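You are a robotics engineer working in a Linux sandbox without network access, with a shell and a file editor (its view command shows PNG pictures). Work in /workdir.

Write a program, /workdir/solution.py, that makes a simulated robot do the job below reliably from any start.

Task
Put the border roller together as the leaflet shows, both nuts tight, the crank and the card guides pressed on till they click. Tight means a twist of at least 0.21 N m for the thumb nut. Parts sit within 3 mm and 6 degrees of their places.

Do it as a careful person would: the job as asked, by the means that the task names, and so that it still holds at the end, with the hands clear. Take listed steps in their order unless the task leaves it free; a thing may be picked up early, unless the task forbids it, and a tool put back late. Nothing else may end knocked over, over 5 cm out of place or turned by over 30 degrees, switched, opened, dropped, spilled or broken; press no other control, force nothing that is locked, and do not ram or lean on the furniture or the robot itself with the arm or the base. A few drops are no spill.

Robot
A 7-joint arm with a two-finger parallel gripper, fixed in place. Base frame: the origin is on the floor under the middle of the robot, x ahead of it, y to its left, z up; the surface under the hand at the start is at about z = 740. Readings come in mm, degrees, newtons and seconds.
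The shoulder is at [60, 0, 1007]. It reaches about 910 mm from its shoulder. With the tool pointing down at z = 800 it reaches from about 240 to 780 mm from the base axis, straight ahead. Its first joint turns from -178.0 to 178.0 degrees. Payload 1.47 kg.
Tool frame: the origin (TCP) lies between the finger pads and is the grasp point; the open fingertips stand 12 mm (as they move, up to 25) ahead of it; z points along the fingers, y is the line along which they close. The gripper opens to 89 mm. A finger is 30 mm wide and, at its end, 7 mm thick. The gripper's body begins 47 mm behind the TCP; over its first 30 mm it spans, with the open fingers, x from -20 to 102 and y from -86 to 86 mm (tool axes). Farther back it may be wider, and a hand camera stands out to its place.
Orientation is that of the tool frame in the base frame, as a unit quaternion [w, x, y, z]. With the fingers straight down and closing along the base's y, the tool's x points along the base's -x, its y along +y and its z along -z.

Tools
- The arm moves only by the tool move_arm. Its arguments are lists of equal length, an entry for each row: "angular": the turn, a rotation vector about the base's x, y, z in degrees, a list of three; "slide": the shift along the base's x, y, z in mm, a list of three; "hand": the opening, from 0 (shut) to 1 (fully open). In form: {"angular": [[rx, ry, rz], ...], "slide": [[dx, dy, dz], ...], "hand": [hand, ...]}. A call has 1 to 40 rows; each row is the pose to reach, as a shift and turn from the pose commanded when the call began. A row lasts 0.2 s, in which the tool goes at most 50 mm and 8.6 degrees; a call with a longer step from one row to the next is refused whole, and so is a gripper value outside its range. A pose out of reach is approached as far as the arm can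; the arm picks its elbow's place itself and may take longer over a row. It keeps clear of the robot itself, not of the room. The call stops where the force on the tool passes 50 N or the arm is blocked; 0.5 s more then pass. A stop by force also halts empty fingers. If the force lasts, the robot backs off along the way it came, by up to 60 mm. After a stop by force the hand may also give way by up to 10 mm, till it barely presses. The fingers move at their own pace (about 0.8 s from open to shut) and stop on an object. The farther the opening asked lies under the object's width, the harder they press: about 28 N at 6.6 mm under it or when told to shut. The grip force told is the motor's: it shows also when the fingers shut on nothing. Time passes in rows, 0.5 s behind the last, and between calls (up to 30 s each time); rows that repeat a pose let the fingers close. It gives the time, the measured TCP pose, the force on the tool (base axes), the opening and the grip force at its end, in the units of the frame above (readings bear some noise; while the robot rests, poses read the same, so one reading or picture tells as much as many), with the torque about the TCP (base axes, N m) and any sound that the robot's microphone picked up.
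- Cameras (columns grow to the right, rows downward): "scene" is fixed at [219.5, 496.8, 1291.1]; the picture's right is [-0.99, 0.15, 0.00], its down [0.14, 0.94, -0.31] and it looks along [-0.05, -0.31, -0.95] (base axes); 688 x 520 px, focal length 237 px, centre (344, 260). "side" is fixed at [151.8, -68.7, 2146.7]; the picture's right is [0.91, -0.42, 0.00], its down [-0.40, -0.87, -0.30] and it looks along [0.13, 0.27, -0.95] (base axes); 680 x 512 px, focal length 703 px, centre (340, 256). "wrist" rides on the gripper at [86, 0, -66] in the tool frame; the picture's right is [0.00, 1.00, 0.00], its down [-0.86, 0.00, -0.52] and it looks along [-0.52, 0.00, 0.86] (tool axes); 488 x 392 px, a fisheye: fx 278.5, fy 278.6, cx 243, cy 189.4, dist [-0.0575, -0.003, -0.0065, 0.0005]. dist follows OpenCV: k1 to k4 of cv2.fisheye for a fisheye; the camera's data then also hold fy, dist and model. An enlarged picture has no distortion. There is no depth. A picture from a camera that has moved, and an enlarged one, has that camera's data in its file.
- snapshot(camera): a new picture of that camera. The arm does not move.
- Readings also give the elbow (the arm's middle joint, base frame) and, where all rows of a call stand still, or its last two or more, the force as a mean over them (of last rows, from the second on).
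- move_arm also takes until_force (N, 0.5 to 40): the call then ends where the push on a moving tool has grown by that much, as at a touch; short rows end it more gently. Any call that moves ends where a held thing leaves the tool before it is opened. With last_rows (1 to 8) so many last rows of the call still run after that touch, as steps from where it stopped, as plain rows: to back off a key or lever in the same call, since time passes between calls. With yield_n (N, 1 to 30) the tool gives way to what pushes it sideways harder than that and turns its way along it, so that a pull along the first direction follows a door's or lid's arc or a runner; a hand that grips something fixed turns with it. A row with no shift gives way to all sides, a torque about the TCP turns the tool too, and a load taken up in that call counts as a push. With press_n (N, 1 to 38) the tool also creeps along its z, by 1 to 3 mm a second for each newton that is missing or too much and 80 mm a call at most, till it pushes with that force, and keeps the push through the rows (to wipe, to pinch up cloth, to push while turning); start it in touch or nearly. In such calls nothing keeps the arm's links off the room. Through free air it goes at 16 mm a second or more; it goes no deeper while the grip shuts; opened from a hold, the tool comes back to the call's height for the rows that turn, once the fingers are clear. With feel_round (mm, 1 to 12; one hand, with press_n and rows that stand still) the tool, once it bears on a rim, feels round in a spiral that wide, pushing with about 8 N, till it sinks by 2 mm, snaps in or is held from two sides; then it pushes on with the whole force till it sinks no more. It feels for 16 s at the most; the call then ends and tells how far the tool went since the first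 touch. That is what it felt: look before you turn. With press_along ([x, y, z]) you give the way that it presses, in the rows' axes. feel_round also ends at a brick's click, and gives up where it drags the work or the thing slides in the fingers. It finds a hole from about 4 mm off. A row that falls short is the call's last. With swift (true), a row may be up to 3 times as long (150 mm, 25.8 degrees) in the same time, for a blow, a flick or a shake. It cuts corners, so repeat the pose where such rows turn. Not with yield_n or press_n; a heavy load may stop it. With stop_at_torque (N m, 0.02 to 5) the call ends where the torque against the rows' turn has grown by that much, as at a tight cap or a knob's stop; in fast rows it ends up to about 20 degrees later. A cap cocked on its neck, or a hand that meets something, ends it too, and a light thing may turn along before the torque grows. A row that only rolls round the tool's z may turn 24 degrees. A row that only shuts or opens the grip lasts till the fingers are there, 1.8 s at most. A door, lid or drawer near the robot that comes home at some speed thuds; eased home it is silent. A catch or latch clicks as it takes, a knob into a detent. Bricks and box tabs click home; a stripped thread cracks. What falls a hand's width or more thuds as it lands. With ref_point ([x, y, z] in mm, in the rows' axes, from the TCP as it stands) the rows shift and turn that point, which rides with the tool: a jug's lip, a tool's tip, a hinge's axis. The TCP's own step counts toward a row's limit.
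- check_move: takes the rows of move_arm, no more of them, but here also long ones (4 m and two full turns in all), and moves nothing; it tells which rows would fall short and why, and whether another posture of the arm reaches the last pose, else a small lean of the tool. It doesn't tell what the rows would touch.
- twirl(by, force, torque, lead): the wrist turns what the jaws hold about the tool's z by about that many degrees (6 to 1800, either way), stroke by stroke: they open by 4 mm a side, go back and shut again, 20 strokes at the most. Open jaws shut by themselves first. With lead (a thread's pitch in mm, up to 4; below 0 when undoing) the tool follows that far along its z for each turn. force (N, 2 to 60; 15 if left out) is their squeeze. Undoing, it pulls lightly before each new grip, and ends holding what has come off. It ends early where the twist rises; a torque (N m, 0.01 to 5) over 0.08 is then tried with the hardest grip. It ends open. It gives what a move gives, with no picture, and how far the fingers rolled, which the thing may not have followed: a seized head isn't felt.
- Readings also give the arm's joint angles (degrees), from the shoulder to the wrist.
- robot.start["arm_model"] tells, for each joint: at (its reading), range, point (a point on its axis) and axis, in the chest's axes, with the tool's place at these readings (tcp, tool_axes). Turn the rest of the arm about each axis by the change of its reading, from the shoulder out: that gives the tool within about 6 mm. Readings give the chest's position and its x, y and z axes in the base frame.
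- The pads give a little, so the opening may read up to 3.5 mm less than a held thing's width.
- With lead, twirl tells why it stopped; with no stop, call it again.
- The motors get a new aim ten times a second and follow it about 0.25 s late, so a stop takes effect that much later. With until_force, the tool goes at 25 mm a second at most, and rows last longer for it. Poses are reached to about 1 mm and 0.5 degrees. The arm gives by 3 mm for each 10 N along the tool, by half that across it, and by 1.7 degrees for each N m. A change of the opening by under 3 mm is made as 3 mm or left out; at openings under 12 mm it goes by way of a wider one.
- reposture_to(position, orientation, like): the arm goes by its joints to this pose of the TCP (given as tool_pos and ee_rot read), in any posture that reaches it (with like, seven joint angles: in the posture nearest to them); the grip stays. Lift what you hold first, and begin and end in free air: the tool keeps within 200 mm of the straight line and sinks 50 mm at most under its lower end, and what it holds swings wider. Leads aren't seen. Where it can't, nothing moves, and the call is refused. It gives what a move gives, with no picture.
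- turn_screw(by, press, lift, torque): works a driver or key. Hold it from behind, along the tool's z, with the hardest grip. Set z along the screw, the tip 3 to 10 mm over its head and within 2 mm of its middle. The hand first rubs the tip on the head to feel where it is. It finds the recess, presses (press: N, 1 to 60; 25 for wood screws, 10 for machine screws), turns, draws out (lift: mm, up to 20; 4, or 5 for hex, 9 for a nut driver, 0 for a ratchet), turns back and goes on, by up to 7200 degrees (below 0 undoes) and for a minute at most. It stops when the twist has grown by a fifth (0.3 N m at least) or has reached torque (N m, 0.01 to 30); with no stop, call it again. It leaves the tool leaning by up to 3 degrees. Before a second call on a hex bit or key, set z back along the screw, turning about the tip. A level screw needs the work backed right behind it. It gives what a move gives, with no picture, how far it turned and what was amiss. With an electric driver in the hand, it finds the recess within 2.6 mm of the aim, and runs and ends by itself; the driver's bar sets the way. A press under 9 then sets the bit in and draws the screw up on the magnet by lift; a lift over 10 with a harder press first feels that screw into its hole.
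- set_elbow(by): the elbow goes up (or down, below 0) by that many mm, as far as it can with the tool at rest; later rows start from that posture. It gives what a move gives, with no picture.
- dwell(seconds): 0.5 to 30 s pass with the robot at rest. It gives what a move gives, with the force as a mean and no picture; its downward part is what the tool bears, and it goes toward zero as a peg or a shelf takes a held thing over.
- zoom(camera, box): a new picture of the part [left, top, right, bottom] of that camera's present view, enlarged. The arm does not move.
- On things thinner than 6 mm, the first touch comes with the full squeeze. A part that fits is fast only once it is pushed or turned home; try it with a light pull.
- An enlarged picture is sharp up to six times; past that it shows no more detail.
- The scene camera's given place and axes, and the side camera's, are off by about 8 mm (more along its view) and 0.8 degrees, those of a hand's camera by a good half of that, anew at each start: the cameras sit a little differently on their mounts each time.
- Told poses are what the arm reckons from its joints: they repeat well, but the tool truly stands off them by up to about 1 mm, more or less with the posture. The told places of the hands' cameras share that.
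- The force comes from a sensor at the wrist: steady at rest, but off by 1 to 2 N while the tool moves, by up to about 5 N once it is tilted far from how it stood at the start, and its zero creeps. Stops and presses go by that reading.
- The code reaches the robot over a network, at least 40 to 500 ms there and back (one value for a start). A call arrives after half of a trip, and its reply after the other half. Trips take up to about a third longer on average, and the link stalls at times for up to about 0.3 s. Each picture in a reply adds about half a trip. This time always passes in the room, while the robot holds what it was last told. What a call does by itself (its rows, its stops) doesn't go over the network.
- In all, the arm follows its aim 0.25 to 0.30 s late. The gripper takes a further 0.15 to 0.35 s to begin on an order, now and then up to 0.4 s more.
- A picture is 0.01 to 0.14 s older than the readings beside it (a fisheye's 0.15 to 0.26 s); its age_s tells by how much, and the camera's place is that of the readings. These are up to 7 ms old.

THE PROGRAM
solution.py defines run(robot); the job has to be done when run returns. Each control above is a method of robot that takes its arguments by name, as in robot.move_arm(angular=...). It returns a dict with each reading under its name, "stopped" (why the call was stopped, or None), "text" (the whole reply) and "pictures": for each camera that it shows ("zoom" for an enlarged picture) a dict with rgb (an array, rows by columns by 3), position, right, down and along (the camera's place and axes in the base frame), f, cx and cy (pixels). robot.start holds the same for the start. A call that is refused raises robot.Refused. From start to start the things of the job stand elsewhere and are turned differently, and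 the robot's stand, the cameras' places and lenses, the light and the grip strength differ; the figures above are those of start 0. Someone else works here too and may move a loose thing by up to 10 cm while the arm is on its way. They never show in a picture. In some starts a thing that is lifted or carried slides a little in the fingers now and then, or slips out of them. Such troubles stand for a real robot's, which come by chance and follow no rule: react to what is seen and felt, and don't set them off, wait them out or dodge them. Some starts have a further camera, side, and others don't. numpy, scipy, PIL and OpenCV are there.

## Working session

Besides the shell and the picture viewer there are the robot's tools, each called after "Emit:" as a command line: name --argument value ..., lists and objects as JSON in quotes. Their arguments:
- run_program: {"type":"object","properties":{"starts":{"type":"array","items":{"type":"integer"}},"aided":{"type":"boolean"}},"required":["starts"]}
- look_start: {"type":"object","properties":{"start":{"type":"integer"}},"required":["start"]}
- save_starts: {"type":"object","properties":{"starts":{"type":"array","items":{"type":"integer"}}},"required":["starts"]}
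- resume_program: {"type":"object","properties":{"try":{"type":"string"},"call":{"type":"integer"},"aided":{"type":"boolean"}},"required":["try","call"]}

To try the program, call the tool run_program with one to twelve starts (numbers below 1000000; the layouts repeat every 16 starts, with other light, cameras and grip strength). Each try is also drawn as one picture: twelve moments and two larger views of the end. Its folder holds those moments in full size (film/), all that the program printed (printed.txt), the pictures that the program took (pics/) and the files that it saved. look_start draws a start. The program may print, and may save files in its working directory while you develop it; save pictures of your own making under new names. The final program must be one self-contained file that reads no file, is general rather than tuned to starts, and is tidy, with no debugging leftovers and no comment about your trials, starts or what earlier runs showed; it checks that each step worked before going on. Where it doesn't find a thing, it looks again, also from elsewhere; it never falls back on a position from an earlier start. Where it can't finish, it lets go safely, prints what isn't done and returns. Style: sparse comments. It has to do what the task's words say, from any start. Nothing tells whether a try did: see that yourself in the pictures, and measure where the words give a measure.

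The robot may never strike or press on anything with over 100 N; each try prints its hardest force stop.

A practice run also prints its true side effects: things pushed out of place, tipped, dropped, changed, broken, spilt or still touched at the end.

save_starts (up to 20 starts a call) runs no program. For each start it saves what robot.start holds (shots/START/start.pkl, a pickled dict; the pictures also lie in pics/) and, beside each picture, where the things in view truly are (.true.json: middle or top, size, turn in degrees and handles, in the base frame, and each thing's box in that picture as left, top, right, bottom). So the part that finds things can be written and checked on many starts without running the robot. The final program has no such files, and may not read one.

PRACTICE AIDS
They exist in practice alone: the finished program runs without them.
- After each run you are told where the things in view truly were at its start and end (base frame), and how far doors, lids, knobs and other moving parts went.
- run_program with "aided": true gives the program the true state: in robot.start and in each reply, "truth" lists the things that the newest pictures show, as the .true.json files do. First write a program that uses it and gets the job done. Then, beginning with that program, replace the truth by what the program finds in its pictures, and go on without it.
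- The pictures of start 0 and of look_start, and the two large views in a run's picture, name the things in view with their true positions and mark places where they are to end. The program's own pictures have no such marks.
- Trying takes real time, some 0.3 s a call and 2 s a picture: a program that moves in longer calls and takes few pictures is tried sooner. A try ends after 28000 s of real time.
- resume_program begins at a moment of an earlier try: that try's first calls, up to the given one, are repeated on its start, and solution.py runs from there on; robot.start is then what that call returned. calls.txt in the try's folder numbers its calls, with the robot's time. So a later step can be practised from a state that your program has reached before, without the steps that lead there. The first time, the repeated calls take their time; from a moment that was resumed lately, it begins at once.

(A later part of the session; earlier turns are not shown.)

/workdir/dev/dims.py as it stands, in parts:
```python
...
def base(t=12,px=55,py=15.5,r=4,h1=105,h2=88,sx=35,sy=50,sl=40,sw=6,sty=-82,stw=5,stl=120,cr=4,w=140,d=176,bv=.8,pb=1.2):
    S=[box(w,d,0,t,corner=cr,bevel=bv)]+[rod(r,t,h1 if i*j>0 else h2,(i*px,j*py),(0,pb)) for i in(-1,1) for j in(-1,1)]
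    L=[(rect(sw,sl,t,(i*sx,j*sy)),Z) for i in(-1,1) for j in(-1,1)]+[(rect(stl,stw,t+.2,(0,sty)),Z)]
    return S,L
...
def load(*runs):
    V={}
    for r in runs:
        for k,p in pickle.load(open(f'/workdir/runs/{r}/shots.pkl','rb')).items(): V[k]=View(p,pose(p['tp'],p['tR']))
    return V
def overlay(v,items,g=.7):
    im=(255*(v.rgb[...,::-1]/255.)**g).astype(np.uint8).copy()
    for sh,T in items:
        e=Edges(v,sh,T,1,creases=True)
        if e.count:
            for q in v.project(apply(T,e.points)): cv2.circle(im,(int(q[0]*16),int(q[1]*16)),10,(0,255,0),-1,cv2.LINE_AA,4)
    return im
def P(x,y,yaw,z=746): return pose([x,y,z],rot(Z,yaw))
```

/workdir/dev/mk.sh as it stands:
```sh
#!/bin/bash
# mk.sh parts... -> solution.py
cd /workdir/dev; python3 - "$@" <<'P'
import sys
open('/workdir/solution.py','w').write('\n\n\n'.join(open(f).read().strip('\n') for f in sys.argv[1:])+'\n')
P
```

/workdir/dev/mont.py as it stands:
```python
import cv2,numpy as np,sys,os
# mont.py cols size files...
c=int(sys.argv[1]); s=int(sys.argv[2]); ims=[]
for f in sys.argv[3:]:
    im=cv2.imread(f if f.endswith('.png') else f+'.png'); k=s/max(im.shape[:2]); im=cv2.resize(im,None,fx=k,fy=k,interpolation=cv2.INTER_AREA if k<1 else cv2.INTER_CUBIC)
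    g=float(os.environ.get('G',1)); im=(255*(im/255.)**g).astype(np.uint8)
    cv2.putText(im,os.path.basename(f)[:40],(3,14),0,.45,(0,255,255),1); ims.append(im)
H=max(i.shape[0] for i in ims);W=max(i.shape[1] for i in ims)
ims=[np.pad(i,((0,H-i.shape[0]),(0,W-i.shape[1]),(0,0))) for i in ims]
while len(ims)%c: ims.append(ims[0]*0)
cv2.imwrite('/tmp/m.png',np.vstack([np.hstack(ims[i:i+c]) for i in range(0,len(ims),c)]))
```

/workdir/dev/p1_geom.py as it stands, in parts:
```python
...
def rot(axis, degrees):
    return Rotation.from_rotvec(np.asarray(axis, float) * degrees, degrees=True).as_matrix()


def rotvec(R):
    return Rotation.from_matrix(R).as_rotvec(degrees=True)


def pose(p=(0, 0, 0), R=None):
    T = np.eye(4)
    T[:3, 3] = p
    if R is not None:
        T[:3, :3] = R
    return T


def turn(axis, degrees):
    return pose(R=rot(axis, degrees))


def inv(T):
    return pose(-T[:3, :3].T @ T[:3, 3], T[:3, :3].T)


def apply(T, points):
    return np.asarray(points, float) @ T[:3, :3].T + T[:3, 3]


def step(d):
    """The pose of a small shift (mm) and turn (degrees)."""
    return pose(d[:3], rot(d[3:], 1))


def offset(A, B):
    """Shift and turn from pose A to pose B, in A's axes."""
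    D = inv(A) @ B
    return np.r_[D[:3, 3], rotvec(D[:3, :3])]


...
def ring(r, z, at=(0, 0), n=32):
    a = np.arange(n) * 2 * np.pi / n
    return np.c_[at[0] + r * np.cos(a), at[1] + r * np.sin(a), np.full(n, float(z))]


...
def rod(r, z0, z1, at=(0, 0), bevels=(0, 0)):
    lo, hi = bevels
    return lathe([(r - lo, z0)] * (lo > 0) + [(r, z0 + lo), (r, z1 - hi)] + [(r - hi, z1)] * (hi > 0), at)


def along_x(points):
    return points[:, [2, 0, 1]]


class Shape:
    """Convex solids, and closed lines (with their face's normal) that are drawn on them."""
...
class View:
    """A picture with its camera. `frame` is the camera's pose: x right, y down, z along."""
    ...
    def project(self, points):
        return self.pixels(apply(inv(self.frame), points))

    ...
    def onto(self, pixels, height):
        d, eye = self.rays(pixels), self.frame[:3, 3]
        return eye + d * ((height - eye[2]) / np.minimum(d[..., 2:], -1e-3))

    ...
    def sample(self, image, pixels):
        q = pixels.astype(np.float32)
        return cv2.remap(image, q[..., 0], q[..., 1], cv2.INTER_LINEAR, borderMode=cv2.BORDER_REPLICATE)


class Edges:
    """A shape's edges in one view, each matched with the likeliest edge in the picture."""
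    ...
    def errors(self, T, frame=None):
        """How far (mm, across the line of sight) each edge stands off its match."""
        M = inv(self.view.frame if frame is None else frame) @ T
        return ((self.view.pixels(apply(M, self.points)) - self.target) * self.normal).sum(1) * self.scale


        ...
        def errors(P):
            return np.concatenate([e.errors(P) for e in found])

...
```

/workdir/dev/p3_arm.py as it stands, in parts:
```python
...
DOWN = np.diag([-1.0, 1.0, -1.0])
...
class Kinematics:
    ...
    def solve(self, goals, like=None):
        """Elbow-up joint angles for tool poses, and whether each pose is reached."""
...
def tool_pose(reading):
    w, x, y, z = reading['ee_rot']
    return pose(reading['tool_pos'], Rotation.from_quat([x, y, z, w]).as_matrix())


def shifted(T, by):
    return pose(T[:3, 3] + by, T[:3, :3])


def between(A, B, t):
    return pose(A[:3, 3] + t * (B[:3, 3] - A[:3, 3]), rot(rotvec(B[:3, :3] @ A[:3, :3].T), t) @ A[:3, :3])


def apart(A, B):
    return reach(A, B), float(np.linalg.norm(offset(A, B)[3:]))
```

Emit:
run_program --starts '[0]'

```text
start 0: the program ran to its end; ended at 702 s after 234 calls; force stops 0; side effects: none; picture: runs/006_start0/film.png
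truly, at the start (base frame, mm): roller base middle [359.0, 303.0, 798.0], turned 52.0 degrees; bearing block middle [354.0, 506.0, 759.0], turned -23.0 degrees; bearing block middle [87.0, 451.0, 759.0], turned 80.0 degrees; bearing block middle [59.0, 399.0, 759.0], turned -124.0 degrees; bearing block middle [27.0, 495.0, 759.0], turned -95.0 degrees; pressure pad middle [178.0, 303.0, 750.0], turned 30.0 degrees; pressure pad middle [563.0, -14.0, 750.0], turned -49.0 degrees; plain roller middle [497.0, 129.0, 766.0], turned 45.0 degrees; dotted roller middle [546.0, 166.0, 766.0], turned 45.0 degrees; feed table middle [255.0, 418.0, 766.0], turned 140.0 degrees; exit table middle [112.0, 562.0, 766.0], turned 89.0 degrees; top bridge middle [243.0, 648.0, 752.0], turned 54.0 degrees; card guide middle [154.0, 358.0, 753.0], turned 138.0 degrees; card guide middle [486.0, 332.0, 753.0], turned -136.0 degrees; thumb nut middle [463.0, -35.0, 755.0], turned 153.0 degrees; thumb nut middle [480.0, 32.0, 755.0], turned 71.0 degrees
truly, at the end (base frame, mm): roller base middle [359.0, 303.0, 798.0], turned 52.0 degrees; bearing block middle [354.0, 506.0, 759.0], turned -23.0 degrees; bearing block middle [87.0, 451.0, 759.0], turned 80.0 degrees; bearing block middle [59.0, 399.0, 759.0], turned -124.0 degrees; bearing block middle [27.0, 495.0, 759.0], turned -95.0 degrees; pressure pad middle [178.0, 303.0, 750.0], turned 30.0 degrees; pressure pad middle [563.0, -14.0, 750.0], turned -49.0 degrees; plain roller middle [497.0, 129.0, 766.0], turned 45.0 degrees; dotted roller middle [546.0, 166.0, 766.0], turned 45.0 degrees; feed table middle [255.0, 418.0, 766.0], turned 140.0 degrees; exit table middle [112.0, 562.0, 766.0], turned 89.0 degrees; top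 bridge middle [243.0, 648.0, 752.0], turned 54.0 degrees; card guide middle [154.0, 358.0, 753.0], turned 138.0 degrees; card guide middle [486.0, 332.0, 753.0], turned -136.0 degrees; thumb nut middle [463.0, -35.0, 755.0], turned 153.0 degrees; thumb nut middle [480.0, 32.0, 755.0], turned 71.0 degrees
.58] dq [-46.   0.  45.   2.   7.  -5.  -4.]
feed 1 err [0.1 0.  0.4 0.1 0.2 0.2] settle 0.14 cam [ 85.62  -0.65 -65.19 -24.46 -24.39  87.51] dq [-68.  -4.  68.  -0.  16.   1. -12.]
feed 2 err [ 0.5 -0.5 -0.1  0.  -0.1 -0.3] settle 0.10 cam [ 86.95   1.13 -65.5  -24.4  -24.36  87.5 ] dq [-56.   5.  57.   1. -10.  -1.   8.]
feed 3 err [-0.2  0.4  0.1  0.1 -0.2 -0.2] settle 0.14 cam [ 86.47  -1.01 -65.45 -24.33 -24.47  87.51] dq [-41.   2.  41.   0.  -5.  -1.   3.]
block 0 err [ 0.  -1.  -0.1 -0.1  0.1  0. ] settle 0.14 cam [ 85.93   1.01 -65.12 -24.45 -24.31  87.59] dq [-53.   5.  52.   3.  -3.  -7.   3.]
block 1 err [-0.2 -0.1  0.1  0.2 -0.1  0.2] settle 0.17 cam [ 85.85  -0.82 -65.31 -24.39 -24.34  87.5 ] dq [-90. -13.  90.   0.  28.   1. -21.]
block 2 err [-0.5 -0.5 -0.8 -0.2 -0.   0.2] settle 0.14 cam [ 87.17  -0.64 -65.15 -24.46 -24.46  87.41] dq [-109.  -15.  108.    2.   19.   -5.  -14.]
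block 3 err [-0.6 -0.4 -0.1 -0.1  0.4 -0.1] settle 0.17 cam [ 86.68   1.   -65.44 -24.39 -24.32  87.52] dq [-76.  29.  81.   0. -40.   4.  29.]
pad 0 err [ 0.4 -0.3 -0.2  0.  -0.  -0.2] settle 0.14 cam [ 85.91  -0.92 -65.24 -24.51 -24.38  87.48] dq [-130.   60.  125.    3.  -40.   -7.   28.]
pad 1 err [ 0.5  0.1 -0.1  0.3  0.1  0.1] settle 0.10 cam [ 86.99  -1.   -65.35 -24.39 -24.47  87.46] dq [-122.   61.  119.    0.  -42.    5.   31.]
pad 2 err [-0.1 -0.2  0.6  0.1  0.1  0.1] settle 0.14 cam [ 86.84   0.9  -65.47 -24.46 -24.36  87.56] dq [-99.  93. 105.  -3. -68.  31.  51.]
bridge 0 err [ 0.3 -0.3  0.1 -0.1  0.  -0. ] settle 0.14 cam [ 85.63   0.79 -65.23 -24.48 -24.34  87.57] dq [-45.  38.  88.  -3. -75.  29.  31.]
bridge 1 err [-0.3  0.2  0.1  0.  -0.   0.1] settle 0.10 cam [ 85.4   -0.15 -65.16 -24.48 -24.42  87.61] dq [-43.  18.  58.  -1. -48.   7.  28.]
bridge 2 err [-0.5 -0.1  0.2 -0.1 -0.1 -0.2] settle 0.17 cam [ 85.98  -0.89 -65.24 -24.46 -24.53  87.58] dq [-30.  14.  55.  -1. -44.   8.  20.]
bridge 3 err [ 0.1 -0.3 -0.2 -0.1 -0.  -0.1] settle 0.10 cam [ 86.13   1.3  -65.23 -24.36 -24.41  87.51] dq [-35.  25.  76.  -2. -65.  18.  25.]
exit 0 err [ 0.  -0.2  0.4  0.3 -0.1 -0.1] settle 0.10 cam [ 85.53   0.5  -65.46 -24.46 -24.35  87.52] dq [-69.  48.  89.  -5. -60.  36.  34.]
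exit 1 err [-0.4 -0.9  0.1 -0.1  0.1 -0.1] settle 0.22 cam [ 85.96  -0.8  -65.14 -24.48 -24.38  87.52] dq [-52.  11.  55.   1. -27.  -3.  19.]
exit 2 err [-0.1  0.  -0.3  0.2  0.1  0. ] settle 0.10 cam [ 86.46   1.14 -65.26 -24.5  -24.36  87.56] dq [-57.  35.  80.  -4. -57.  21.  34.]
```

```bash
cd /workdir/runs/006_start0; cut -c1-170 printed.txt | head -24; tail -5 calls.txt; ls; ls /workdir/dev
```

```text
base 0 err [-0.1  0.  -0.3  0.1  0.1 -0.1] settle 0.00 cam [ 85.67   0.89 -65.33 -24.43 -24.33  87.48] dq [ 15.  -1. -14.  -0.  -5.   0.   4.]
base 1 err [-0.6  0.2 -0.1  0.2  0.3 -0.1] settle 0.00 cam [ 85.26  -0.52 -65.27 -24.46 -24.38  87.63] dq [-14.  -0.  13.  -0.   3.   0.  -3.]
base 2 err [0.3 0.1 0.4 0.2 0.  0. ] settle 0.10 cam [ 86.18  -1.37 -65.45 -24.44 -24.43  87.45] dq [-20.  -1.  18.   0.   5.  -1.  -4.]
base 3 err [-0.3 -0.3  0.1  0.  -0.1 -0.1] settle 0.00 cam [ 86.83  -0.74 -65.23 -24.27 -24.49  87.46] dq [ 5.  0. -5. -0. -5.  0.  4.]
base 4 err [ 0.9 -0.4 -0.3  0.2 -0.2 -0.3] settle 0.00 cam [ 87.27   0.96 -65.26 -24.33 -24.45  87.58] dq [ 23.  -1. -22.  -0.  -5.  -0.   4.]
base 5 err [-0.5 -0.7  0.5 -0.  -0.3  0.2] settle 0.00 cam [ 86.36   1.13 -65.67 -24.31 -24.32  87.56] dq [ 19.  -1. -18.   0.  -4.  -0.   4.]
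base 6 err [-0.2  0.6 -0.5  0.5 -0.1 -0. ] settle 0.00 cam [ 85.68  -0.51 -65.44 -24.54 -24.25  87.57] dq [-8. -1.  9. -0.  7.  2. -5.]
['stopped', 'text', '1.91 times; it has an f, cx and cy of its own', 'pictures']
roll 0 err [ 0.1 -0.1  0.2 -0.1 -0.1  0.1] settle 0.10 cam [ 85.25   0.7  -65.5  -24.36 -24.36  87.55] dq [-10.   0.  10.  -0.  -0.  -0.   0.]
roll 1 err [-0.5  0.3 -0.3  0.4  0.3 -0.1] settle 0.10 cam [ 85.66  -0.49 -65.4  -24.48 -24.39  87.58] dq [-12.  -0.  12.   0.  -2.  -1.   2.]
roll 2 err [-0.4  1.   0.3 -0.1  0.4  0.2] settle 0.14 cam [ 87.07   1.02 -65.33 -24.38 -24.42  87.61] dq [-26.   1.  26.  -0.  -3.   0.   2.]
roll 3 err [-0.5 -0.1 -0.1  0.1 -0.1  0.1] settle 0.00 cam [ 87.09  -1.03 -65.2  -24.48 -24.47  87.47] dq [-21.  -0.  21.  -0.   1.   0.  -1.]
crank 0 err [ 0.3 -0.2 -0.5 -0.  -0.  -0.2] settle 0.20 cam [ 85.68   0.46 -65.34 -24.49 -24.29  87.52] dq [-9.  2. 10.  2. -5. -4.  3.]
crank 1 err [-0.2  0.5 -0.5  0.3 -0.1 -0.2] settle 0.10 cam [ 85.63  -0.68 -65.4  -24.51 -24.42  87.51] dq [-16.   3.  19.   2. -11.  -5.   6.]
crank 2 err [-0.4  0.3 -0.3  0.1  0.1 -0.4] settle 0.22 cam [ 87.46   1.33 -65.19 -24.35 -24.42  87.6 ] dq [-44.  15.  53.  -0. -34.   5.  21.]
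crank 3 err [-0.2 -0.2 -0.2 -0.2  0.3 -0.1] settle 0.14 cam [ 86.11   1.36 -65.71 -24.39 -24.38  87.55] dq [-33.  16.  58.   1. -42.   3.  21.]
nut 0 err [-0.6  0.9  0.7 -0.1  0.2  0. ] settle 0.17 cam [ 85.26   0.85 -65.82 -24.35 -24.36  87.53] dq [-11.   6.  11.   3.  -0.  -8.   0.]
nut 1 err [ 1.  -0.   0.   0.2 -0.2  0.3] settle 0.10 cam [ 85.5   -0.75 -65.23 -24.47 -24.38  87.59] dq [-6.  5.  7.  3.  0. -8. -1.]
nut 2 err [ 0.1  0.3 -1.  -0.2 -0.   0.1] settle 0.00 cam [ 87.73   0.83 -65.67 -24.32 -24.38  87.55] dq [-14.   6.  13.   3.  -4.  -9.   4.]
guide 0 err [ 0.1 -0.7  0.   0.1 -0.3 -0.3] settle 0.10 cam [ 86.26   0.99 -65.57 -24.38 -24.3   87.51] dq [-30.   6.  33.   2. -15.  -4.  10.]
guide 1 err [-0.4 -0.1 -0.2 -0.2  0.1 -0.1] settle 0.10 cam [ 85.12  -0.09 -65.44 -24.42 -24.45  87.47] dq [ 2.  3. -2.  2.  1. -4. -1.]
guide 2 err [ 0.4 -0.1 -0.1 -0.1  0.3  0. ] settle 0.22 cam [ 87.16   1.18 -65.48 -24.34 -24.38  87.56] dq [-26.   5.  29.   2. -13.  -4.   9.]
feed 0 err [ 0.1  0.4  0.3 -0.2 -0.1  0.1] settle 0.14 cam [ 86.31   0.79 -65.27 -24.52 -24.28  87.58] dq [-46.   0.  45.   2.   7.  -5.  -4.]
feed 1 err [0.1 0.  0.4 0.1 0.2 0.2] settle 0.14 cam [ 85.62  -0.65 -65.19 -24.46 -24.39  87.51] dq [-68.  -4.  68.  -0.  16.   1. -12.]
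230 697.4 s move_arm
231 698.9 s move_arm
232 700.6 s dwell
233 700.9 s zoom
234 701.3 s zoom
calls.txt
film
film.png
pics
printed.txt
shots.pkl
solution.py
__pycache__
dims.py
lib0.py
mk.sh
mont.py
p1_geom.py
p3_arm.py
t_collect.py
```

```bash
cd /workdir; cat > dev/bundle.py <<'E'
import sys,inspect; sys.path.insert(0,'/workdir/dev')
from dims import *
NOM=pose([86,0,-65.5],np.array([[0,-0.8558,-0.5173],[1,0,0],[0,-0.5173,0.8558]]))
def verts(f,d):
    S,L=f(**d); return np.vstack(list(S)+[p for p,_ in L])
def bundle(views,f,d,free,T,H,fitH=False,spans=(6,4,3,2,1.5,1,.8,.6,.5),usecam=False,sv=(.4,.06),screens=(),fixT=None):
    d=dict({k:p.default for k,p in inspect.signature(f).parameters.items()},**d); n=len(views); dv=np.zeros((n,6))
    for span in spans:
        sh=Shape(*f(**d)); base=[(v.told@inv(NOM) if usecam else v.tool) for v in views]
        for v,b,x in zip(views,base,dv): v.frame=b@step(x)@H
        E=[Edges(v,sh,T,span,screens,creases=False) for v in views]
        def err(i,V=None,T_=None,F=None):
            e=E[i]
            if V is not None:
                a,b=V[sh.ends[e.edges,0]],V[sh.ends[e.edges,1]]; old=e.points; e.points=a+(b-a)*e.t[:,None]
            r=e.errors(T if T_ is None else T_,F)
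            if V is not None: e.points=old
            return r
        Vs=[verts(f,dict(d,**{k:d[k]+.01})) for k in free]; Js=[];rs=[]
        for i in range(n):
            r=err(i); J=np.zeros((len(r),12+6*n+len(free)))
            for k,x in enumerate(np.eye(6)*.01):
                J[:,k]=(err(i,T_=T@step(x))-r)*100
                J[:,6+k]=(err(i,F=views[i].frame@step(x))-r)*100
                J[:,12+6*i+k]=(err(i,F=base[i]@step(dv[i]+x)@H)-r)*100
            for k,V in enumerate(Vs): J[:,12+6*n+k]=(err(i,V)-r)*100
            Js.append(J);rs.append(r)
        J=np.vstack(Js);r=np.concatenate(rs);tr=np.concatenate([e.trust for e in E]);g=np.concatenate([np.full(e.count,e.scale) for e in E]);wd=np.maximum(.35*span,.6*g)
        sig=np.r_[[10]*6 if fixT is None else fixT,([5]*3+[.6]*3) if fitH else [1e-3]*6,([sv[0]]*3+[sv[1]]*3)*n,[2 if span<5 else .01]*len(free)]; x0=np.r_[np.zeros(12),dv.ravel(),np.zeros(len(free))]; x=np.zeros(len(sig))
        for _ in range(8):
            w=tr/(1+((r+J@x)/wd)**2)**2/(4*wd**2); x=-np.linalg.solve((J.T*w)@J+np.diag(sig**-2.),(J.T*w)@r+x0/sig**2)
        T=T@step(x[:6]);H=H@step(x[6:12]);dv+=x[12:12+6*n].reshape(n,6)
        for k,v in zip(free,x[12+6*n:]): d[k]+=v
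    for v,b,xx in zip(views,base,dv): v.frame=b@step(xx)@H
    res=r+J@x
    print(f.__name__,'T',np.round(offset(np.eye(4),T),2),'med %.3f in %.2f'%(np.median(np.abs(res)),np.mean(np.abs(res)<.45)),{k:round(float(d[k]),2) for k in free})
    return d,T,H,dv
if __name__=='__main__':
    V=load('006_start0'); g=lambda s:[v for k,v in V.items() if k.startswith(s+'_')]
    d0=dict(py=16,sy=52.5,sl=36,h2=87)
    for uc in (True,False):
        d,T,H,dv=bundle(g('base'),base,d0,'t px py r h1 h2 sx sy sl sw sty stw stl cr bv'.split(),P(359,303,52),NOM,True,spans=(9,7,6,5,4,3,2,1.5,1,.8,.6),usecam=uc,sv=(.4,.05))
        print(np.round(offset(NOM,H),2)); print(np.round(dv,2))
    pickle.dump(H,open('/workdir/dev/H0.pkl','wb'))
    out=[]
    def do(nm,f,d,free,T,**kw):
        d,T,_,dv=bundle(g(nm),f,d,free.split(),T,H,**kw); print('   dv',np.round(dv[:,:3],1).tolist()); sh=Shape(*f(**d))
        for i,v in enumerate(g(nm)[:2]): cv2.imwrite(f'/tmp/o_{nm}{i}.png',overlay(v,[(sh,T)]))
    do('base',base,d,'',T)
    do('block',block,dict(hy=16,hr=4.8),'h h0 g hy hr hd w bv',P(87,451,80))
    do('pad',pad,dict(hy=16,hr=4.8),'h hy hr hd w bv',P(178,303,30))
    do('bridge',bridge,dict(hy=16,hr=5),'h hx hy hr hd l bv cr',P(243,648,54))
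    do('feed',table,dict(hx=24,hr=3.5),'h t lx lw ll l hx hr hy bv',P(255,418,140))
    do('exit',table,dict(holes=False),'h t lx lw ll l bv',P(112,562,89))
    do('nut',nut,{},'R r h0 h hr bv',P(480,32,0))
    do('guide',guide,{},'R r pl h bv pb',P(486,332,0,753)@turn(Z,-136-90*0)@pose([4,0,0]))
    do('roll',roller,{},'R b r a e er bv eb',P(541,173,-54,766))
    do('roll',roller,dict(long=False),'R b r a bv',P(497,129,-54,766))
E
python3 dev/bundle.py
```

```text
base T [ 3.5887e+02  3.0432e+02  7.4553e+02 -4.0000e-02  7.0000e-02  5.1720e+01] med 0.084 in 0.88 {'t': 17.4, 'px': 54.99, 'py': 17.01, 'r': 3.88, 'h1': 104.49, 'h2': 88.82, 'sx': 35.89, 'sy': 53.98, 'sl': 37.34, 'sw': 6.18, 'sty': -82.64, 'stw': 5.27, 'stl': 120.48, 'cr': 4.42, 'bv': 0.52}
[-5.04  2.69 -2.44  0.06  0.16 -0.02]
[[-0.03 -0.04 -0.04  0.   -0.01 -0.01]
 [ 0.14 -0.04 -0.23  0.    0.01 -0.  ]
 [ 0.   -0.06 -0.27  0.01 -0.01  0.01]
 [ 0.02  0.02  0.17 -0.   -0.   -0.01]
 [-0.14 -0.12  0.09  0.01 -0.01  0.  ]
 [-0.01  0.09  0.09 -0.01  0.01  0.01]
 [ 0.01  0.15  0.21 -0.    0.    0.02]]
base T [ 3.5879e+02  3.0301e+02  7.4674e+02 -6.0000e-02  2.0000e-02  5.1410e+01] med 0.091 in 0.88 {'t': 17.33, 'px': 54.96, 'py': 17.01, 'r': 3.88, 'h1': 104.4, 'h2': 88.82, 'sx': 35.89, 'sy': 53.96, 'sl': 37.3, 'sw': 6.18, 'sty': -82.63, 'stw': 5.27, 'stl': 120.5, 'cr': 4.4, 'bv': 0.53}
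[-4.53  3.   -3.58  0.1   0.04  0.2 ]
[[-0.15  0.1   0.07 -0.   -0.01 -0.04]
 [ 0.14 -0.02 -0.14 -0.01  0.01  0.03]
 [ 0.14  0.04 -0.28  0.01 -0.   -0.01]
 [ 0.07 -0.28  0.11  0.02  0.   -0.04]
 [-0.2  -0.07  0.09 -0.   -0.01  0.03]
 [-0.11  0.06  0.17 -0.01  0.01  0.02]
 [ 0.1   0.16 -0.03 -0.01 -0.    0.  ]]
base T [ 3.5879e+02  3.0302e+02  7.4674e+02 -6.0000e-02  2.0000e-02  5.1410e+01] med 0.088 in 0.88 {}
   dv [[-0.1, 0.1, 0.1], [0.1, -0.0, -0.1], [0.1, 0.0, -0.3], [0.1, -0.3, 0.1], [-0.2, -0.1, 0.1], [-0.1, 0.1, 0.2], [0.1, 0.2, -0.0]]
block T [8.6930e+01 4.5040e+02 7.4772e+02 0.0000e+00 3.0000e-02 7.9380e+01] med 0.029 in 0.98 {'h': 26.19, 'h0': 14.87, 'g': 10.85, 'hy': 16.97, 'hr': 4.43, 'hd': 1.28, 'w': 16.0, 'bv': 1.33}
   dv [[-0.1, 0.2, -0.0], [-0.1, -0.1, 0.0], [0.1, 0.3, 0.1], [0.1, -0.2, -0.0]]
pad T [ 1.7807e+02  3.0322e+02  7.4746e+02 -7.0000e-02 -1.2000e-01  2.9360e+01] med 0.012 in 1.00 {'h': 7.5, 'hy': 16.97, 'hr': 4.4, 'hd': 0.98, 'w': 16.05, 'bv': 1.02}
   dv [[0.1, -0.0, -0.0], [0.1, -0.0, 0.1], [0.1, -0.1, -0.1]]
bridge T [ 2.4350e+02  6.4737e+02  7.4742e+02 -7.0000e-02  5.0000e-02  5.3950e+01] med 0.033 in 1.00 {'h': 11.34, 'hx': 55.04, 'hy': 16.99, 'hr': 4.48, 'hd': 1.14, 'l': 49.96, 'bv': 1.16, 'cr': 4.31}
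   dv [[0.1, -0.0, -0.1], [-0.1, 0.0, 0.0], [0.0, -0.2, 0.2], [0.0, -0.2, -0.1]]
table T [2.5476e+02 4.1819e+02 7.4739e+02 2.0000e-02 1.1000e-01 1.4020e+02] med 0.019 in 0.97 {'h': 39.14, 't': 5.18, 'lx': 35.98, 'lw': 5.15, 'll': 36.0, 'l': 44.03, 'hx': 23.97, 'hr': 3.18, 'hy': 0.02, 'bv': -0.01}
   dv [[-0.0, 0.0, -0.0], [0.1, -0.0, 0.1], [0.1, -0.2, 0.0], [0.1, -0.1, -0.1]]
table T [ 1.1172e+02  5.6239e+02  7.4745e+02 -5.0000e-02  1.4000e-01  8.8390e+01] med 0.020 in 0.99 {'h': 39.48, 't': 5.56, 'lx': 35.98, 'lw': 5.04, 'll': 36.05, 'l': 43.96, 'bv': 0.38}
   dv [[-0.1, -0.1, -0.0], [0.2, 0.2, -0.0], [0.1, 0.2, 0.1]]Traceback (most recent call last):
  File "/workdir/dev/bundle.py", line 55, in <module>
    do('nut',nut,{},'R r h0 h hr bv',P(480,32,0))
    ~~^^^^^^^^^^^^^^^^^^^^^^^^^^^^^^^^^^^^^^^^^^^
  File "/workdir/dev/bundle.py", line 47, in do
    d,T,_,dv=bundle(g(nm),f,d,free.split(),T,H,**kw); print('   dv',np.round(dv[:,:3],1).tolist()); sh=Shape(*f(**d))
             ~~~~~~^^^^^^^^^^^^^^^^^^^^^^^^^^^^^^^^^
  File "/workdir/dev/bundle.py", line 9, in bundle
    sh=Shape(*f(**d)); base=[(v.told@inv(NOM) if usecam else v.tool) for v in views]
              ~^^^^^
  File "/workdir/dev/dims.py", line 16, in nut
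    return [rod(r,0,h0),rod(R,h0,h,bevels=(bv,bv))],[(ring(hr,h),Z)]
                        ~~~^^^^^^^^^^^^^^^^^^^^^^^
  File "/workdir/dev/p1_geom.py", line 100, in rod
    return lathe([(r - lo, z0)] * (lo > 0) + [(r, z0 + lo), (r, z1 - hi)] + [(r - hi, z1)] * (hi > 0), at)
                 ~~~~~~~~~~~~~~~^~~~~~~~~~
TypeError: can't multiply sequence by non-int of type 'numpy.bool'
```

```bash
cd /workdir; sed -i 's/\* (lo > 0)/* bool(lo)/; s/\* (hi > 0)/* bool(hi)/' dev/p1_geom.py; cat > /tmp/a.py <<'E'
import sys; sys.path.insert(0,'/workdir/dev')
from bundle import *
np.set_printoptions(suppress=True)
V=load('006_start0'); g=lambda s:[v for k,v in V.items() if k.startswith(s+'_')]
H=pickle.load(open('/workdir/dev/H0.pkl','rb'))
def do(nm,f,d,free,T,tag='',**kw):
    d,T,_,dv=bundle(g(nm),f,d,free.split(),T,H,**kw); sh=Shape(*f(**d))
    for i,v in enumerate(g(nm)[:2]): cv2.imwrite(f'/tmp/o_{nm}{tag}{i}.png',overlay(v,[(sh,T)]))
do('nut',nut,{},'R r h0 h hr bv',P(480,32,0))
do('guide',guide,{},'R r pl h bv pb',P(486,332,-136,753)@pose([4,0,0]))
do('roll',roller,{},'R b r a e er bv eb',P(541,173,-54,766))
do('roll',roller,dict(long=False),'R b r a bv',P(497,129,-54,766),'p')
v=g('crank')[0]; cv2.imwrite('/tmp/c0.png',v.rgb[...,::-1])
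for k in ['g_open','g_30','g_side','g_open_w','g_30_w']: cv2.imwrite(f'/tmp/{k}.png',V[k].rgb[...,::-1])
E
python3 /tmp/a.py; cd /tmp; G=0.7 python3 /workdir/dev/mont.py 4 488 o_nut1 o_guide0 o_roll0 c0 g_open g_30 g_side g_30_w
```

```text
nut T [480.21  31.8  746.7   -0.03   0.12  -0.5 ] med 0.050 in 0.99 {'R': 15.31, 'r': 7.92, 'h0': 8.16, 'h': 18.22, 'hr': 4.77, 'bv': 1.29}
guide T [ 482.43  328.18  754.1     1.44   -4.32 -138.81] med 0.027 in 1.00 {'R': 6.96, 'r': 2.94, 'pl': 5.63, 'h': 15.95, 'bv': 0.67, 'pb': 1.05}
roller T [540.85 172.97 765.99  -3.37   1.69 -51.47] med 0.513 in 0.44 {'R': 12.49, 'b': 46.5, 'r': 3.23, 'a': 61.43, 'e': 80.33, 'er': 3.89, 'bv': 2.29, 'eb': 0.79}
roller T [496.88 128.73 766.82  -1.38  -1.14 -50.69] med 0.619 in 0.40 {'R': 13.77, 'b': 45.8, 'r': 5.7, 'a': 62.31, 'bv': 0.35}
```

View /tmp/m.png

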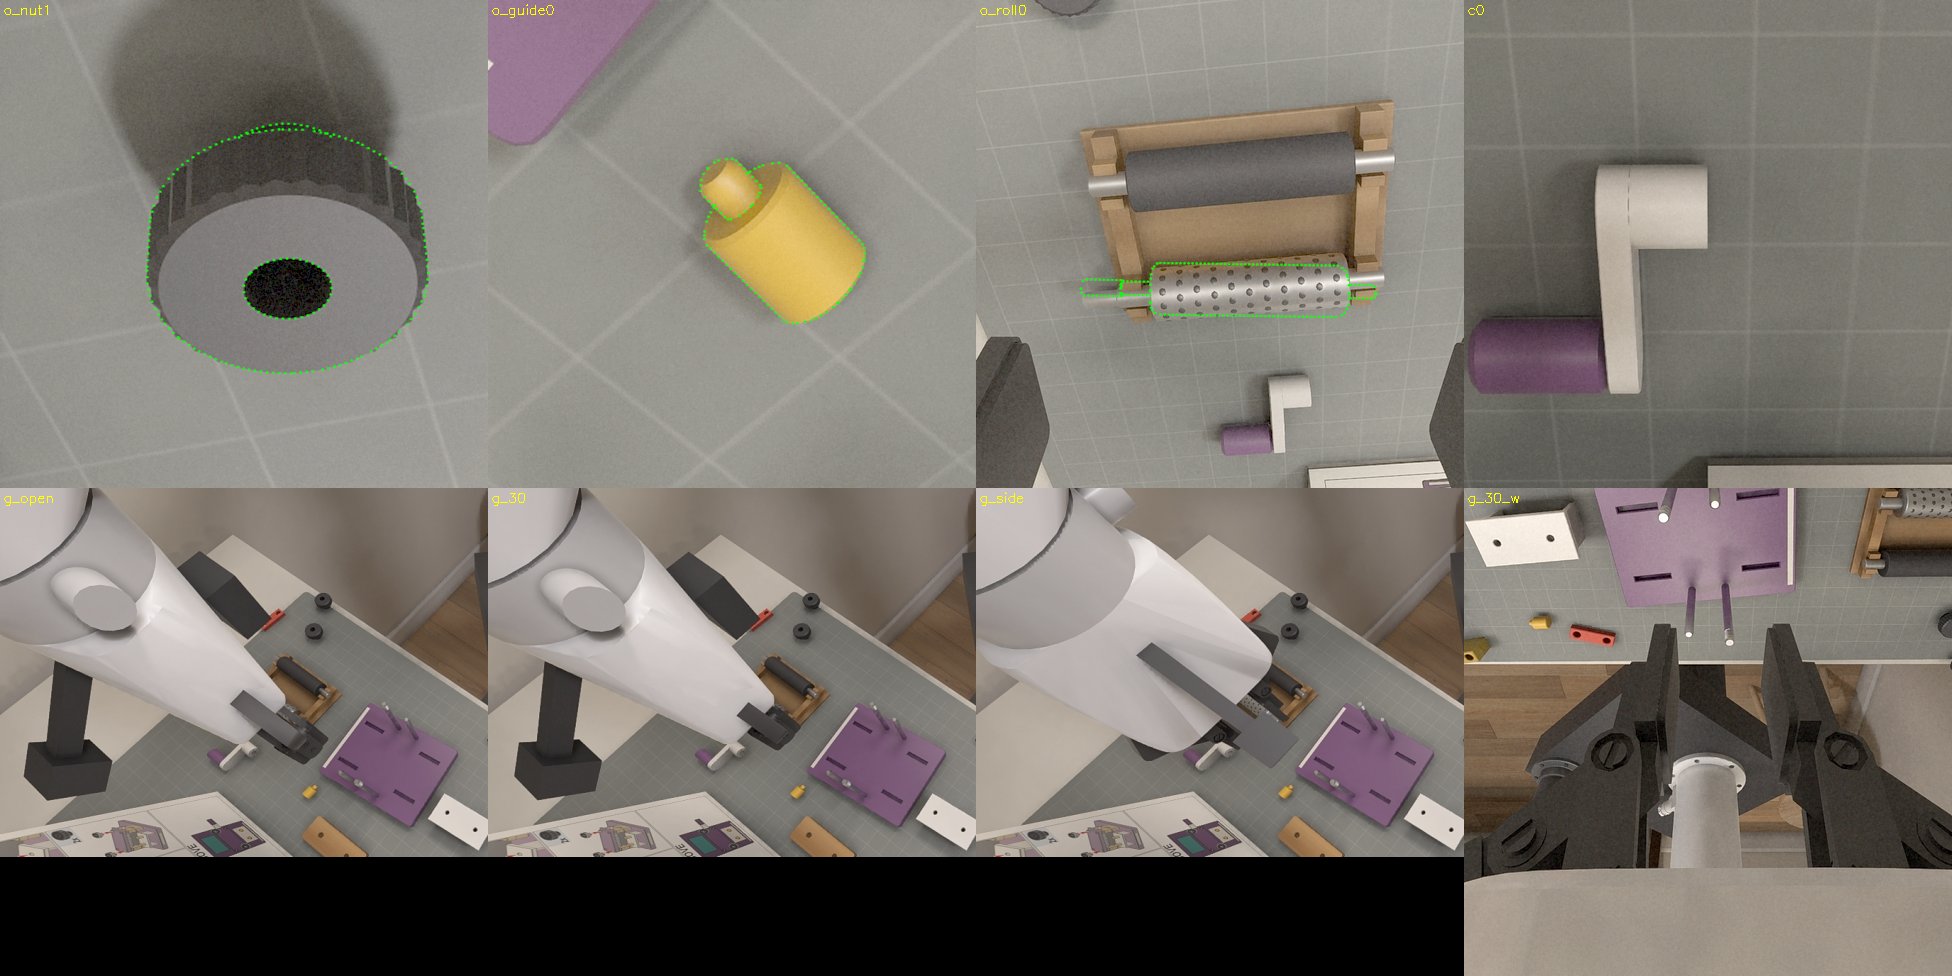

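```bash
cd /workdir; cat > /tmp/a.py <<'E'
import sys; sys.path.insert(0,'/workdir/dev')
from bundle import *
np.set_printoptions(suppress=True)
V=load('006_start0'); g=lambda s:[v for k,v in V.items() if k.startswith(s+'_')]
H=pickle.load(open('/workdir/dev/H0.pkl','rb'))
def do(nm,f,d,free,T,tag='',**kw):
    d,T,_,dv=bundle(g(nm),f,d,free.split(),T,H,**kw); sh=Shape(*f(**d))
    for i,v in enumerate(g(nm)[:2]): cv2.imwrite(f'/tmp/o_{nm}{tag}{i}.png',overlay(v,[(sh,T)]))
do('roll',roller,{},'R b r a e er bv eb',P(540,172,-45,766),spans=(3,2,1.5,1,.8,.6))
do('roll',roller,dict(long=False),'R b r a bv',P(497,129,-45,766),'p',spans=(3,2,1.5,1,.8,.6))
v=g('crank')[0]; v.frame=v.tool@H; p=v.onto([243,207],755); print(p)
def crank(R=9,hl=16,t=7,L=36,r=8,gl=30,gb=2,ar=8,br=4,gap=.5):
    return [along_x(rod(R,0,hl)),along_x(np.vstack([rod(R,hl,hl+t),rod(ar,hl,hl+t,(L,0))])),along_x(rod(r,hl+t+gap,hl+t+gl,(L,0),(0,gb)))],[(along_x(ring(br,0)),-X)]
do('crank',crank,{},'R hl t L r gl gb ar br gap',pose(p,rot(Z,-45)))
E
python3 /tmp/a.py
cat > dev/t_grip.py <<'E'
import pickle,time
def run(robot):
    K=Kinematics(robot.start); st={'r':robot.start,'hand':1.0}; shots={}
    def follow(path,**kw):
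        T=tool_pose(st['r'])
        st['r']=robot.move_arm(angular=[rotvec(P[:3,:3]@T[:3,:3].T).tolist() for P in path],slide=[(P[:3,3]-T[:3,3]).tolist() for P in path],hand=[st['hand']]*len(path),**kw)
        if st['r']['stopped']: print('STOP',st['r']['stopped'])
    def line(B,**kw):
        A=tool_pose(st['r']); d,a=apart(A,B); n=int(max(1,np.ceil(d/45),np.ceil(a/8)))
        follow([between(A,B,(i+1)/n) for i in range(n)],**kw)
    def rep(B):
        q,ok=K.solve([B]); x,y,z,w=Rotation.from_matrix(B[:3,:3]).as_quat(); t0=st['r']['time']; t=time.time(); q0=np.array(st['r']['joint angles'])
        st['r']=robot.reposture_to(position=B[:3,3].tolist(),orientation=[w,x,y,z],like=q[0].tolist())
        print('rep',ok,q[0].round(),'dq',np.round(st['r']['joint angles']-q[0]),'move',np.abs(q0-q[0]).max().round(),'err',np.round(offset(B,tool_pose(st['r'])),1),'simt %.1f real %.1f'%(st['r']['time']-t0,time.time()-t),st['r']['stopped'])
    def zoom(name,cam,box):
        r=robot.zoom(camera=cam,box=[float(b) for b in box]); p=dict(r['pictures']['zoom'])
        T=tool_pose(st['r']); p['tp']=T[:3,3];p['tR']=T[:3,:3]; p['w']=st['r']['width']; p['q']=st['r']['joint angles']; shots[name]=p; return r
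    sd=View(robot.start['pictures']['side'])
    for nm,roll,hand in [('a',0,1),('b',0,.34),('c',90,.34),('d',90,1)]:
        B=pose([560,60,1150],rot(Z,6)@rot(Y,105)@rot(Z,roll+90)); st['hand']=hand; rep(B); follow([B]*6)
        c=sd.project(apply(B,[0,0,-110.])); zoom(nm,'side',[c[0]-140,c[1]-105,c[0]+140,c[1]+105])
    print(st['r']['text'])
    B=pose([400,130,900],rot(Z,150)@DOWN); rep(B)
    for hand in (1,.8,.56,.34,.16,0):
        st['hand']=hand; line(shifted(B,-Z*120)); follow([shifted(B,-Z*120)]*5); zoom('w%.2f'%hand,'wrist',[113,130,373,390])
        T=tool_pose(st['r']); follow([shifted(T,-Z*(i+1)) for i in range(30)],until_force=3)
        T=tool_pose(st['r']); r=robot.dwell(seconds=.5); print(hand,st['r']['width'],T[:3,3],st['r']['contact_force'],r['contact_force'],r['tool_pos'])
        t=st['r']['text']; follow([T]); print('  after zero row',st['r']['tool_pos'],st['r']['contact_force'])
    print(t)
    pickle.dump(shots,open('shots.pkl','wb'))
E
dev/mk.sh p1_geom.py p3_arm.py t_grip.py
```

```text
roller T [539.49 171.83 766.58   0.11   0.03 -44.75] med 0.126 in 0.76 {'R': 12.98, 'b': 46.06, 'r': 4.86, 'a': 63.6, 'e': 81.18, 'er': 3.64, 'bv': 0.91, 'eb': 1.3}
roller T [497.3  129.26 766.55  -0.26   0.23 -44.73] med 0.044 in 0.93 {'R': 12.99, 'b': 46.11, 'r': 4.97, 'a': 63.76, 'bv': 0.94}
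[578.7737175  254.38940765 755.        ]
crank T [578.42 253.78 755.98  -0.15  -0.04 -44.88] med 0.035 in 0.97 {'R': 8.97, 'hl': 15.97, 't': 6.94, 'L': 39.97, 'r': 8.87, 'gl': 32.01, 'gb': 2.06, 'ar': 8.79, 'br': 4.27, 'gap': 0.05}
```

Emit:
run_program --starts '[0]'

```text
start 0: the program ran to its end; ended at 79 s after 49 calls; force stops 0; side effects: press board is still touched; picture: runs/007_start0/film.png
truly, at the start (base frame, mm): roller base middle [359.0, 303.0, 798.0], turned 52.0 degrees; bearing block middle [354.0, 506.0, 759.0], turned -23.0 degrees; bearing block middle [87.0, 451.0, 759.0], turned 80.0 degrees; bearing block middle [59.0, 399.0, 759.0], turned -124.0 degrees; bearing block middle [27.0, 495.0, 759.0], turned -95.0 degrees; pressure pad middle [178.0, 303.0, 750.0], turned 30.0 degrees; pressure pad middle [563.0, -14.0, 750.0], turned -49.0 degrees; plain roller middle [497.0, 129.0, 766.0], turned 45.0 degrees; dotted roller middle [546.0, 166.0, 766.0], turned 45.0 degrees; feed table middle [255.0, 418.0, 766.0], turned 140.0 degrees; exit table middle [112.0, 562.0, 766.0], turned 89.0 degrees; top bridge middle [243.0, 648.0, 752.0], turned 54.0 degrees; card guide middle [154.0, 358.0, 753.0], turned 138.0 degrees; card guide middle [486.0, 332.0, 753.0], turned -136.0 degrees; thumb nut middle [463.0, -35.0, 755.0], turned 153.0 degrees; thumb nut middle [480.0, 32.0, 755.0], turned 71.0 degrees
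truly, at the end (base frame, mm): roller base middle [359.0, 303.0, 798.0], turned 52.0 degrees; bearing block middle [354.0, 506.0, 759.0], turned -23.0 degrees; bearing block middle [87.0, 451.0, 759.0], turned 80.0 degrees; bearing block middle [59.0, 399.0, 759.0], turned -124.0 degrees; bearing block middle [27.0, 495.0, 759.0], turned -95.0 degrees; pressure pad middle [178.0, 303.0, 750.0], turned 30.0 degrees; pressure pad middle [563.0, -14.0, 750.0], turned -49.0 degrees; plain roller middle [497.0, 129.0, 766.0], turned 45.0 degrees; dotted roller middle [546.0, 166.0, 766.0], turned 45.0 degrees; feed table middle [255.0, 418.0, 766.0], turned 140.0 degrees; exit table middle [112.0, 562.0, 766.0], turned 89.0 degrees; top bridge middle [243.0, 648.0, 752.0], turned 54.0 degrees; card guide middle [153.0, 357.0, 753.0], turned -132.0 degrees; card guide middle [487.0, 331.0, 753.0], turned -49.0 degrees; thumb nut middle [463.0, -35.0, 755.0], turned 153.0 degrees; thumb nut middle [480.0, 32.0, 755.0], turned 71.0 degrees
 0.0], [0.0, 0.0, 1.0]]
rep [ True] [ 21. -15.   0. 145.   0.  51.  51.] dq [-2. -0.  2.  0.  0. -0. -0.] move 75.0 err [-0.2  0.3 -0.4 -0.1  0.3  0.3] simt 3.0 real 0.8 None
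STOP stopped in row 20: the force on the tool changed by as much as was asked; the commanded pose now lies on the row's line, as far along as the tool got
1 88.7 [400.4 130.4 763.1] [-0.3, 0.2, 1.3] [-0.2, -0.3, 0.9] [400.4, 130.5, 763.3]
  after zero row [400.4, 130.5, 763.3] [-0.2, -0.2, 0.9]
STOP stopped in row 18: the force on the tool changed by as much as was asked; the commanded pose now lies on the row's line, as far along as the tool got
0.8 71.7 [399.6 130.6 764.3] [-0.2, 0.1, 0.8] [-0.1, 0.0, 0.6] [399.6, 130.7, 764.3]
  after zero row [399.6, 130.6, 764.3] [-0.3, 0.1, 0.6]
STOP stopped in row 14: the force on the tool changed by as much as was asked; the commanded pose now lies on the row's line, as far along as the tool got
0.56 49.6 [399.9 130.4 769.1] [-0.1, 0.1, 0.5] [-0.1, 0.1, 0.5] [400.0, 130.4, 769.1]
  after zero row [400.0, 130.4, 769.1] [-0.1, 0.2, 0.5]
STOP stopped in row 11: the force on the tool changed by as much as was asked; the commanded pose now lies on the row's line, as far along as the tool got
0.34 30.9 [400.6 129.8 771. ] [0.3, 0.2, 0.3] [0.2, 0.3, 0.2] [400.5, 129.8, 771.0]
  after zero row [400.5, 129.8, 771.0] [0.2, 0.2, 0.3]
STOP stopped in row 11: the force on the tool changed by as much as was asked; the commanded pose now lies on the row's line, as far along as the tool got
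0.16 15.0 [400.6 130.4 771.2] [0.0, 0.2, 0.5] [0.0, 0.1, 0.3] [400.5, 130.4, 771.2]
  after zero row [400.5, 130.4, 771.2] [-0.1, 0.2, 0.4]
STOP stopped in row 12: the force on the tool changed by as much as was asked; the commanded pose now lies on the row's line, as far along as the tool got
0 0.0 [399.6 129.6 770.4] [0.3, 0.2, 0.4] [0.3, 0.2, 0.4] [399.6, 129.6, 770.4]
  after zero row [399.6, 129.6, 770.4] [0.2, 0.1, 0.3]
time: 76.5
tool_pos: [399.6, 129.6, 770.4]
ee_rot: [0.0, 0.965, -0.261, 0.0]
contact_force: [0.3, 0.2, 0.4]
moment: [-0.03, 0.03, 0.01]
width: 0.0
grip_force: 21.8
joint angles: [18.3, 4.1, 2.5, 151.0, -0.6, 24.8, 51.5]
elbow: [129.0, 25.1, 1295.0]
joints allow a turn about the tool's z of: [120.0, -230.0]
chest position: [0.1, 0.1, 1006.8]
chest axes: [[1.0, 0.0, 0.0], [0.0, 1.0, 0.0], [0.0, 0.0, 1.0]]
stopped in row 12: the force on the tool changed by as much as was asked; the commanded pose now lies on the row's line, as far along as the tool got
```

```bash
cd /workdir; head -5 runs/007_start0/printed.txt; cat > /tmp/a.py <<'E'
import sys; sys.path.insert(0,'/workdir/dev')
from dims import *
V=load('007_start0')
for k in 'abcd':
    v=V[k]; n=inv(v.tool)[:3,:3]@Z; ax=0 if abs(n[1])>.7 else 1
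    zz,uu=np.meshgrid(np.arange(-290,50,.5),np.arange(-130,130,.5)); Pn=np.zeros(zz.shape+(3,)); Pn[...,2]=zz; Pn[...,ax]=uu
    im=v.sample(v.rgb,v.project(apply(v.tool,Pn)))[...,::-1]; im=(255*(im/255.)**.6).astype(np.uint8)
    for z in range(-280,50,20):
        cv2.line(im,(2*(z+290),0),(2*(z+290),520),(0,200,0) if z else (0,0,255),1); cv2.putText(im,str(z),(2*(z+290)-14,515),0,.35,(255,0,0))
    for u in range(-120,130,20):
        cv2.line(im,(0,2*(u+130)),(680,2*(u+130)),(0,200,0) if u else (0,0,255),1); cv2.putText(im,'xy'[ax]+str(u),(0,2*(u+130)-2),0,.35,(255,0,0))
    cv2.imwrite(f'/tmp/g{k}.png',im)
E
python3 /tmp/a.py; cd /tmp; python3 /workdir/dev/mont.py 2 680 ga gb gc gd
```

```text
rep [ True] [  4. -24.   3. 153.   2. -24. -90.] dq [-1. -0.  1.  0. -2.  0.  2.] move 99.0 err [ 0.1  0.4 -0.3  0.1  0.2 -0.3] simt 2.9 real 0.9 None
rep [ True] [  4. -24.   3. 153.   2. -24. -90.] dq [-1.  0.  0.  0. -2. -0.  2.] move 2.0 err [ 0.1  0.2 -0.3  0.1  0.   0.2] simt 1.5 real 0.5 None
rep [ True] [  4. -24.   3. 153.   2. -24.  -0.] dq [-1. -0.  1. -0. -1.  0.  1.] move 88.0 err [ 0.5  0.1 -0.5 -0.  -0.1 -0.1] simt 3.2 real 0.9 None
rep [ True] [  4. -24.   3. 153.   2. -24.  -0.] dq [-0. -0.  0.  0. -1. -0.  1.] move 1.0 err [ 0.1  0.2 -0.3  0.1  0.1  0.3] simt 1.5 real 0.4 None
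time: 17.2
```

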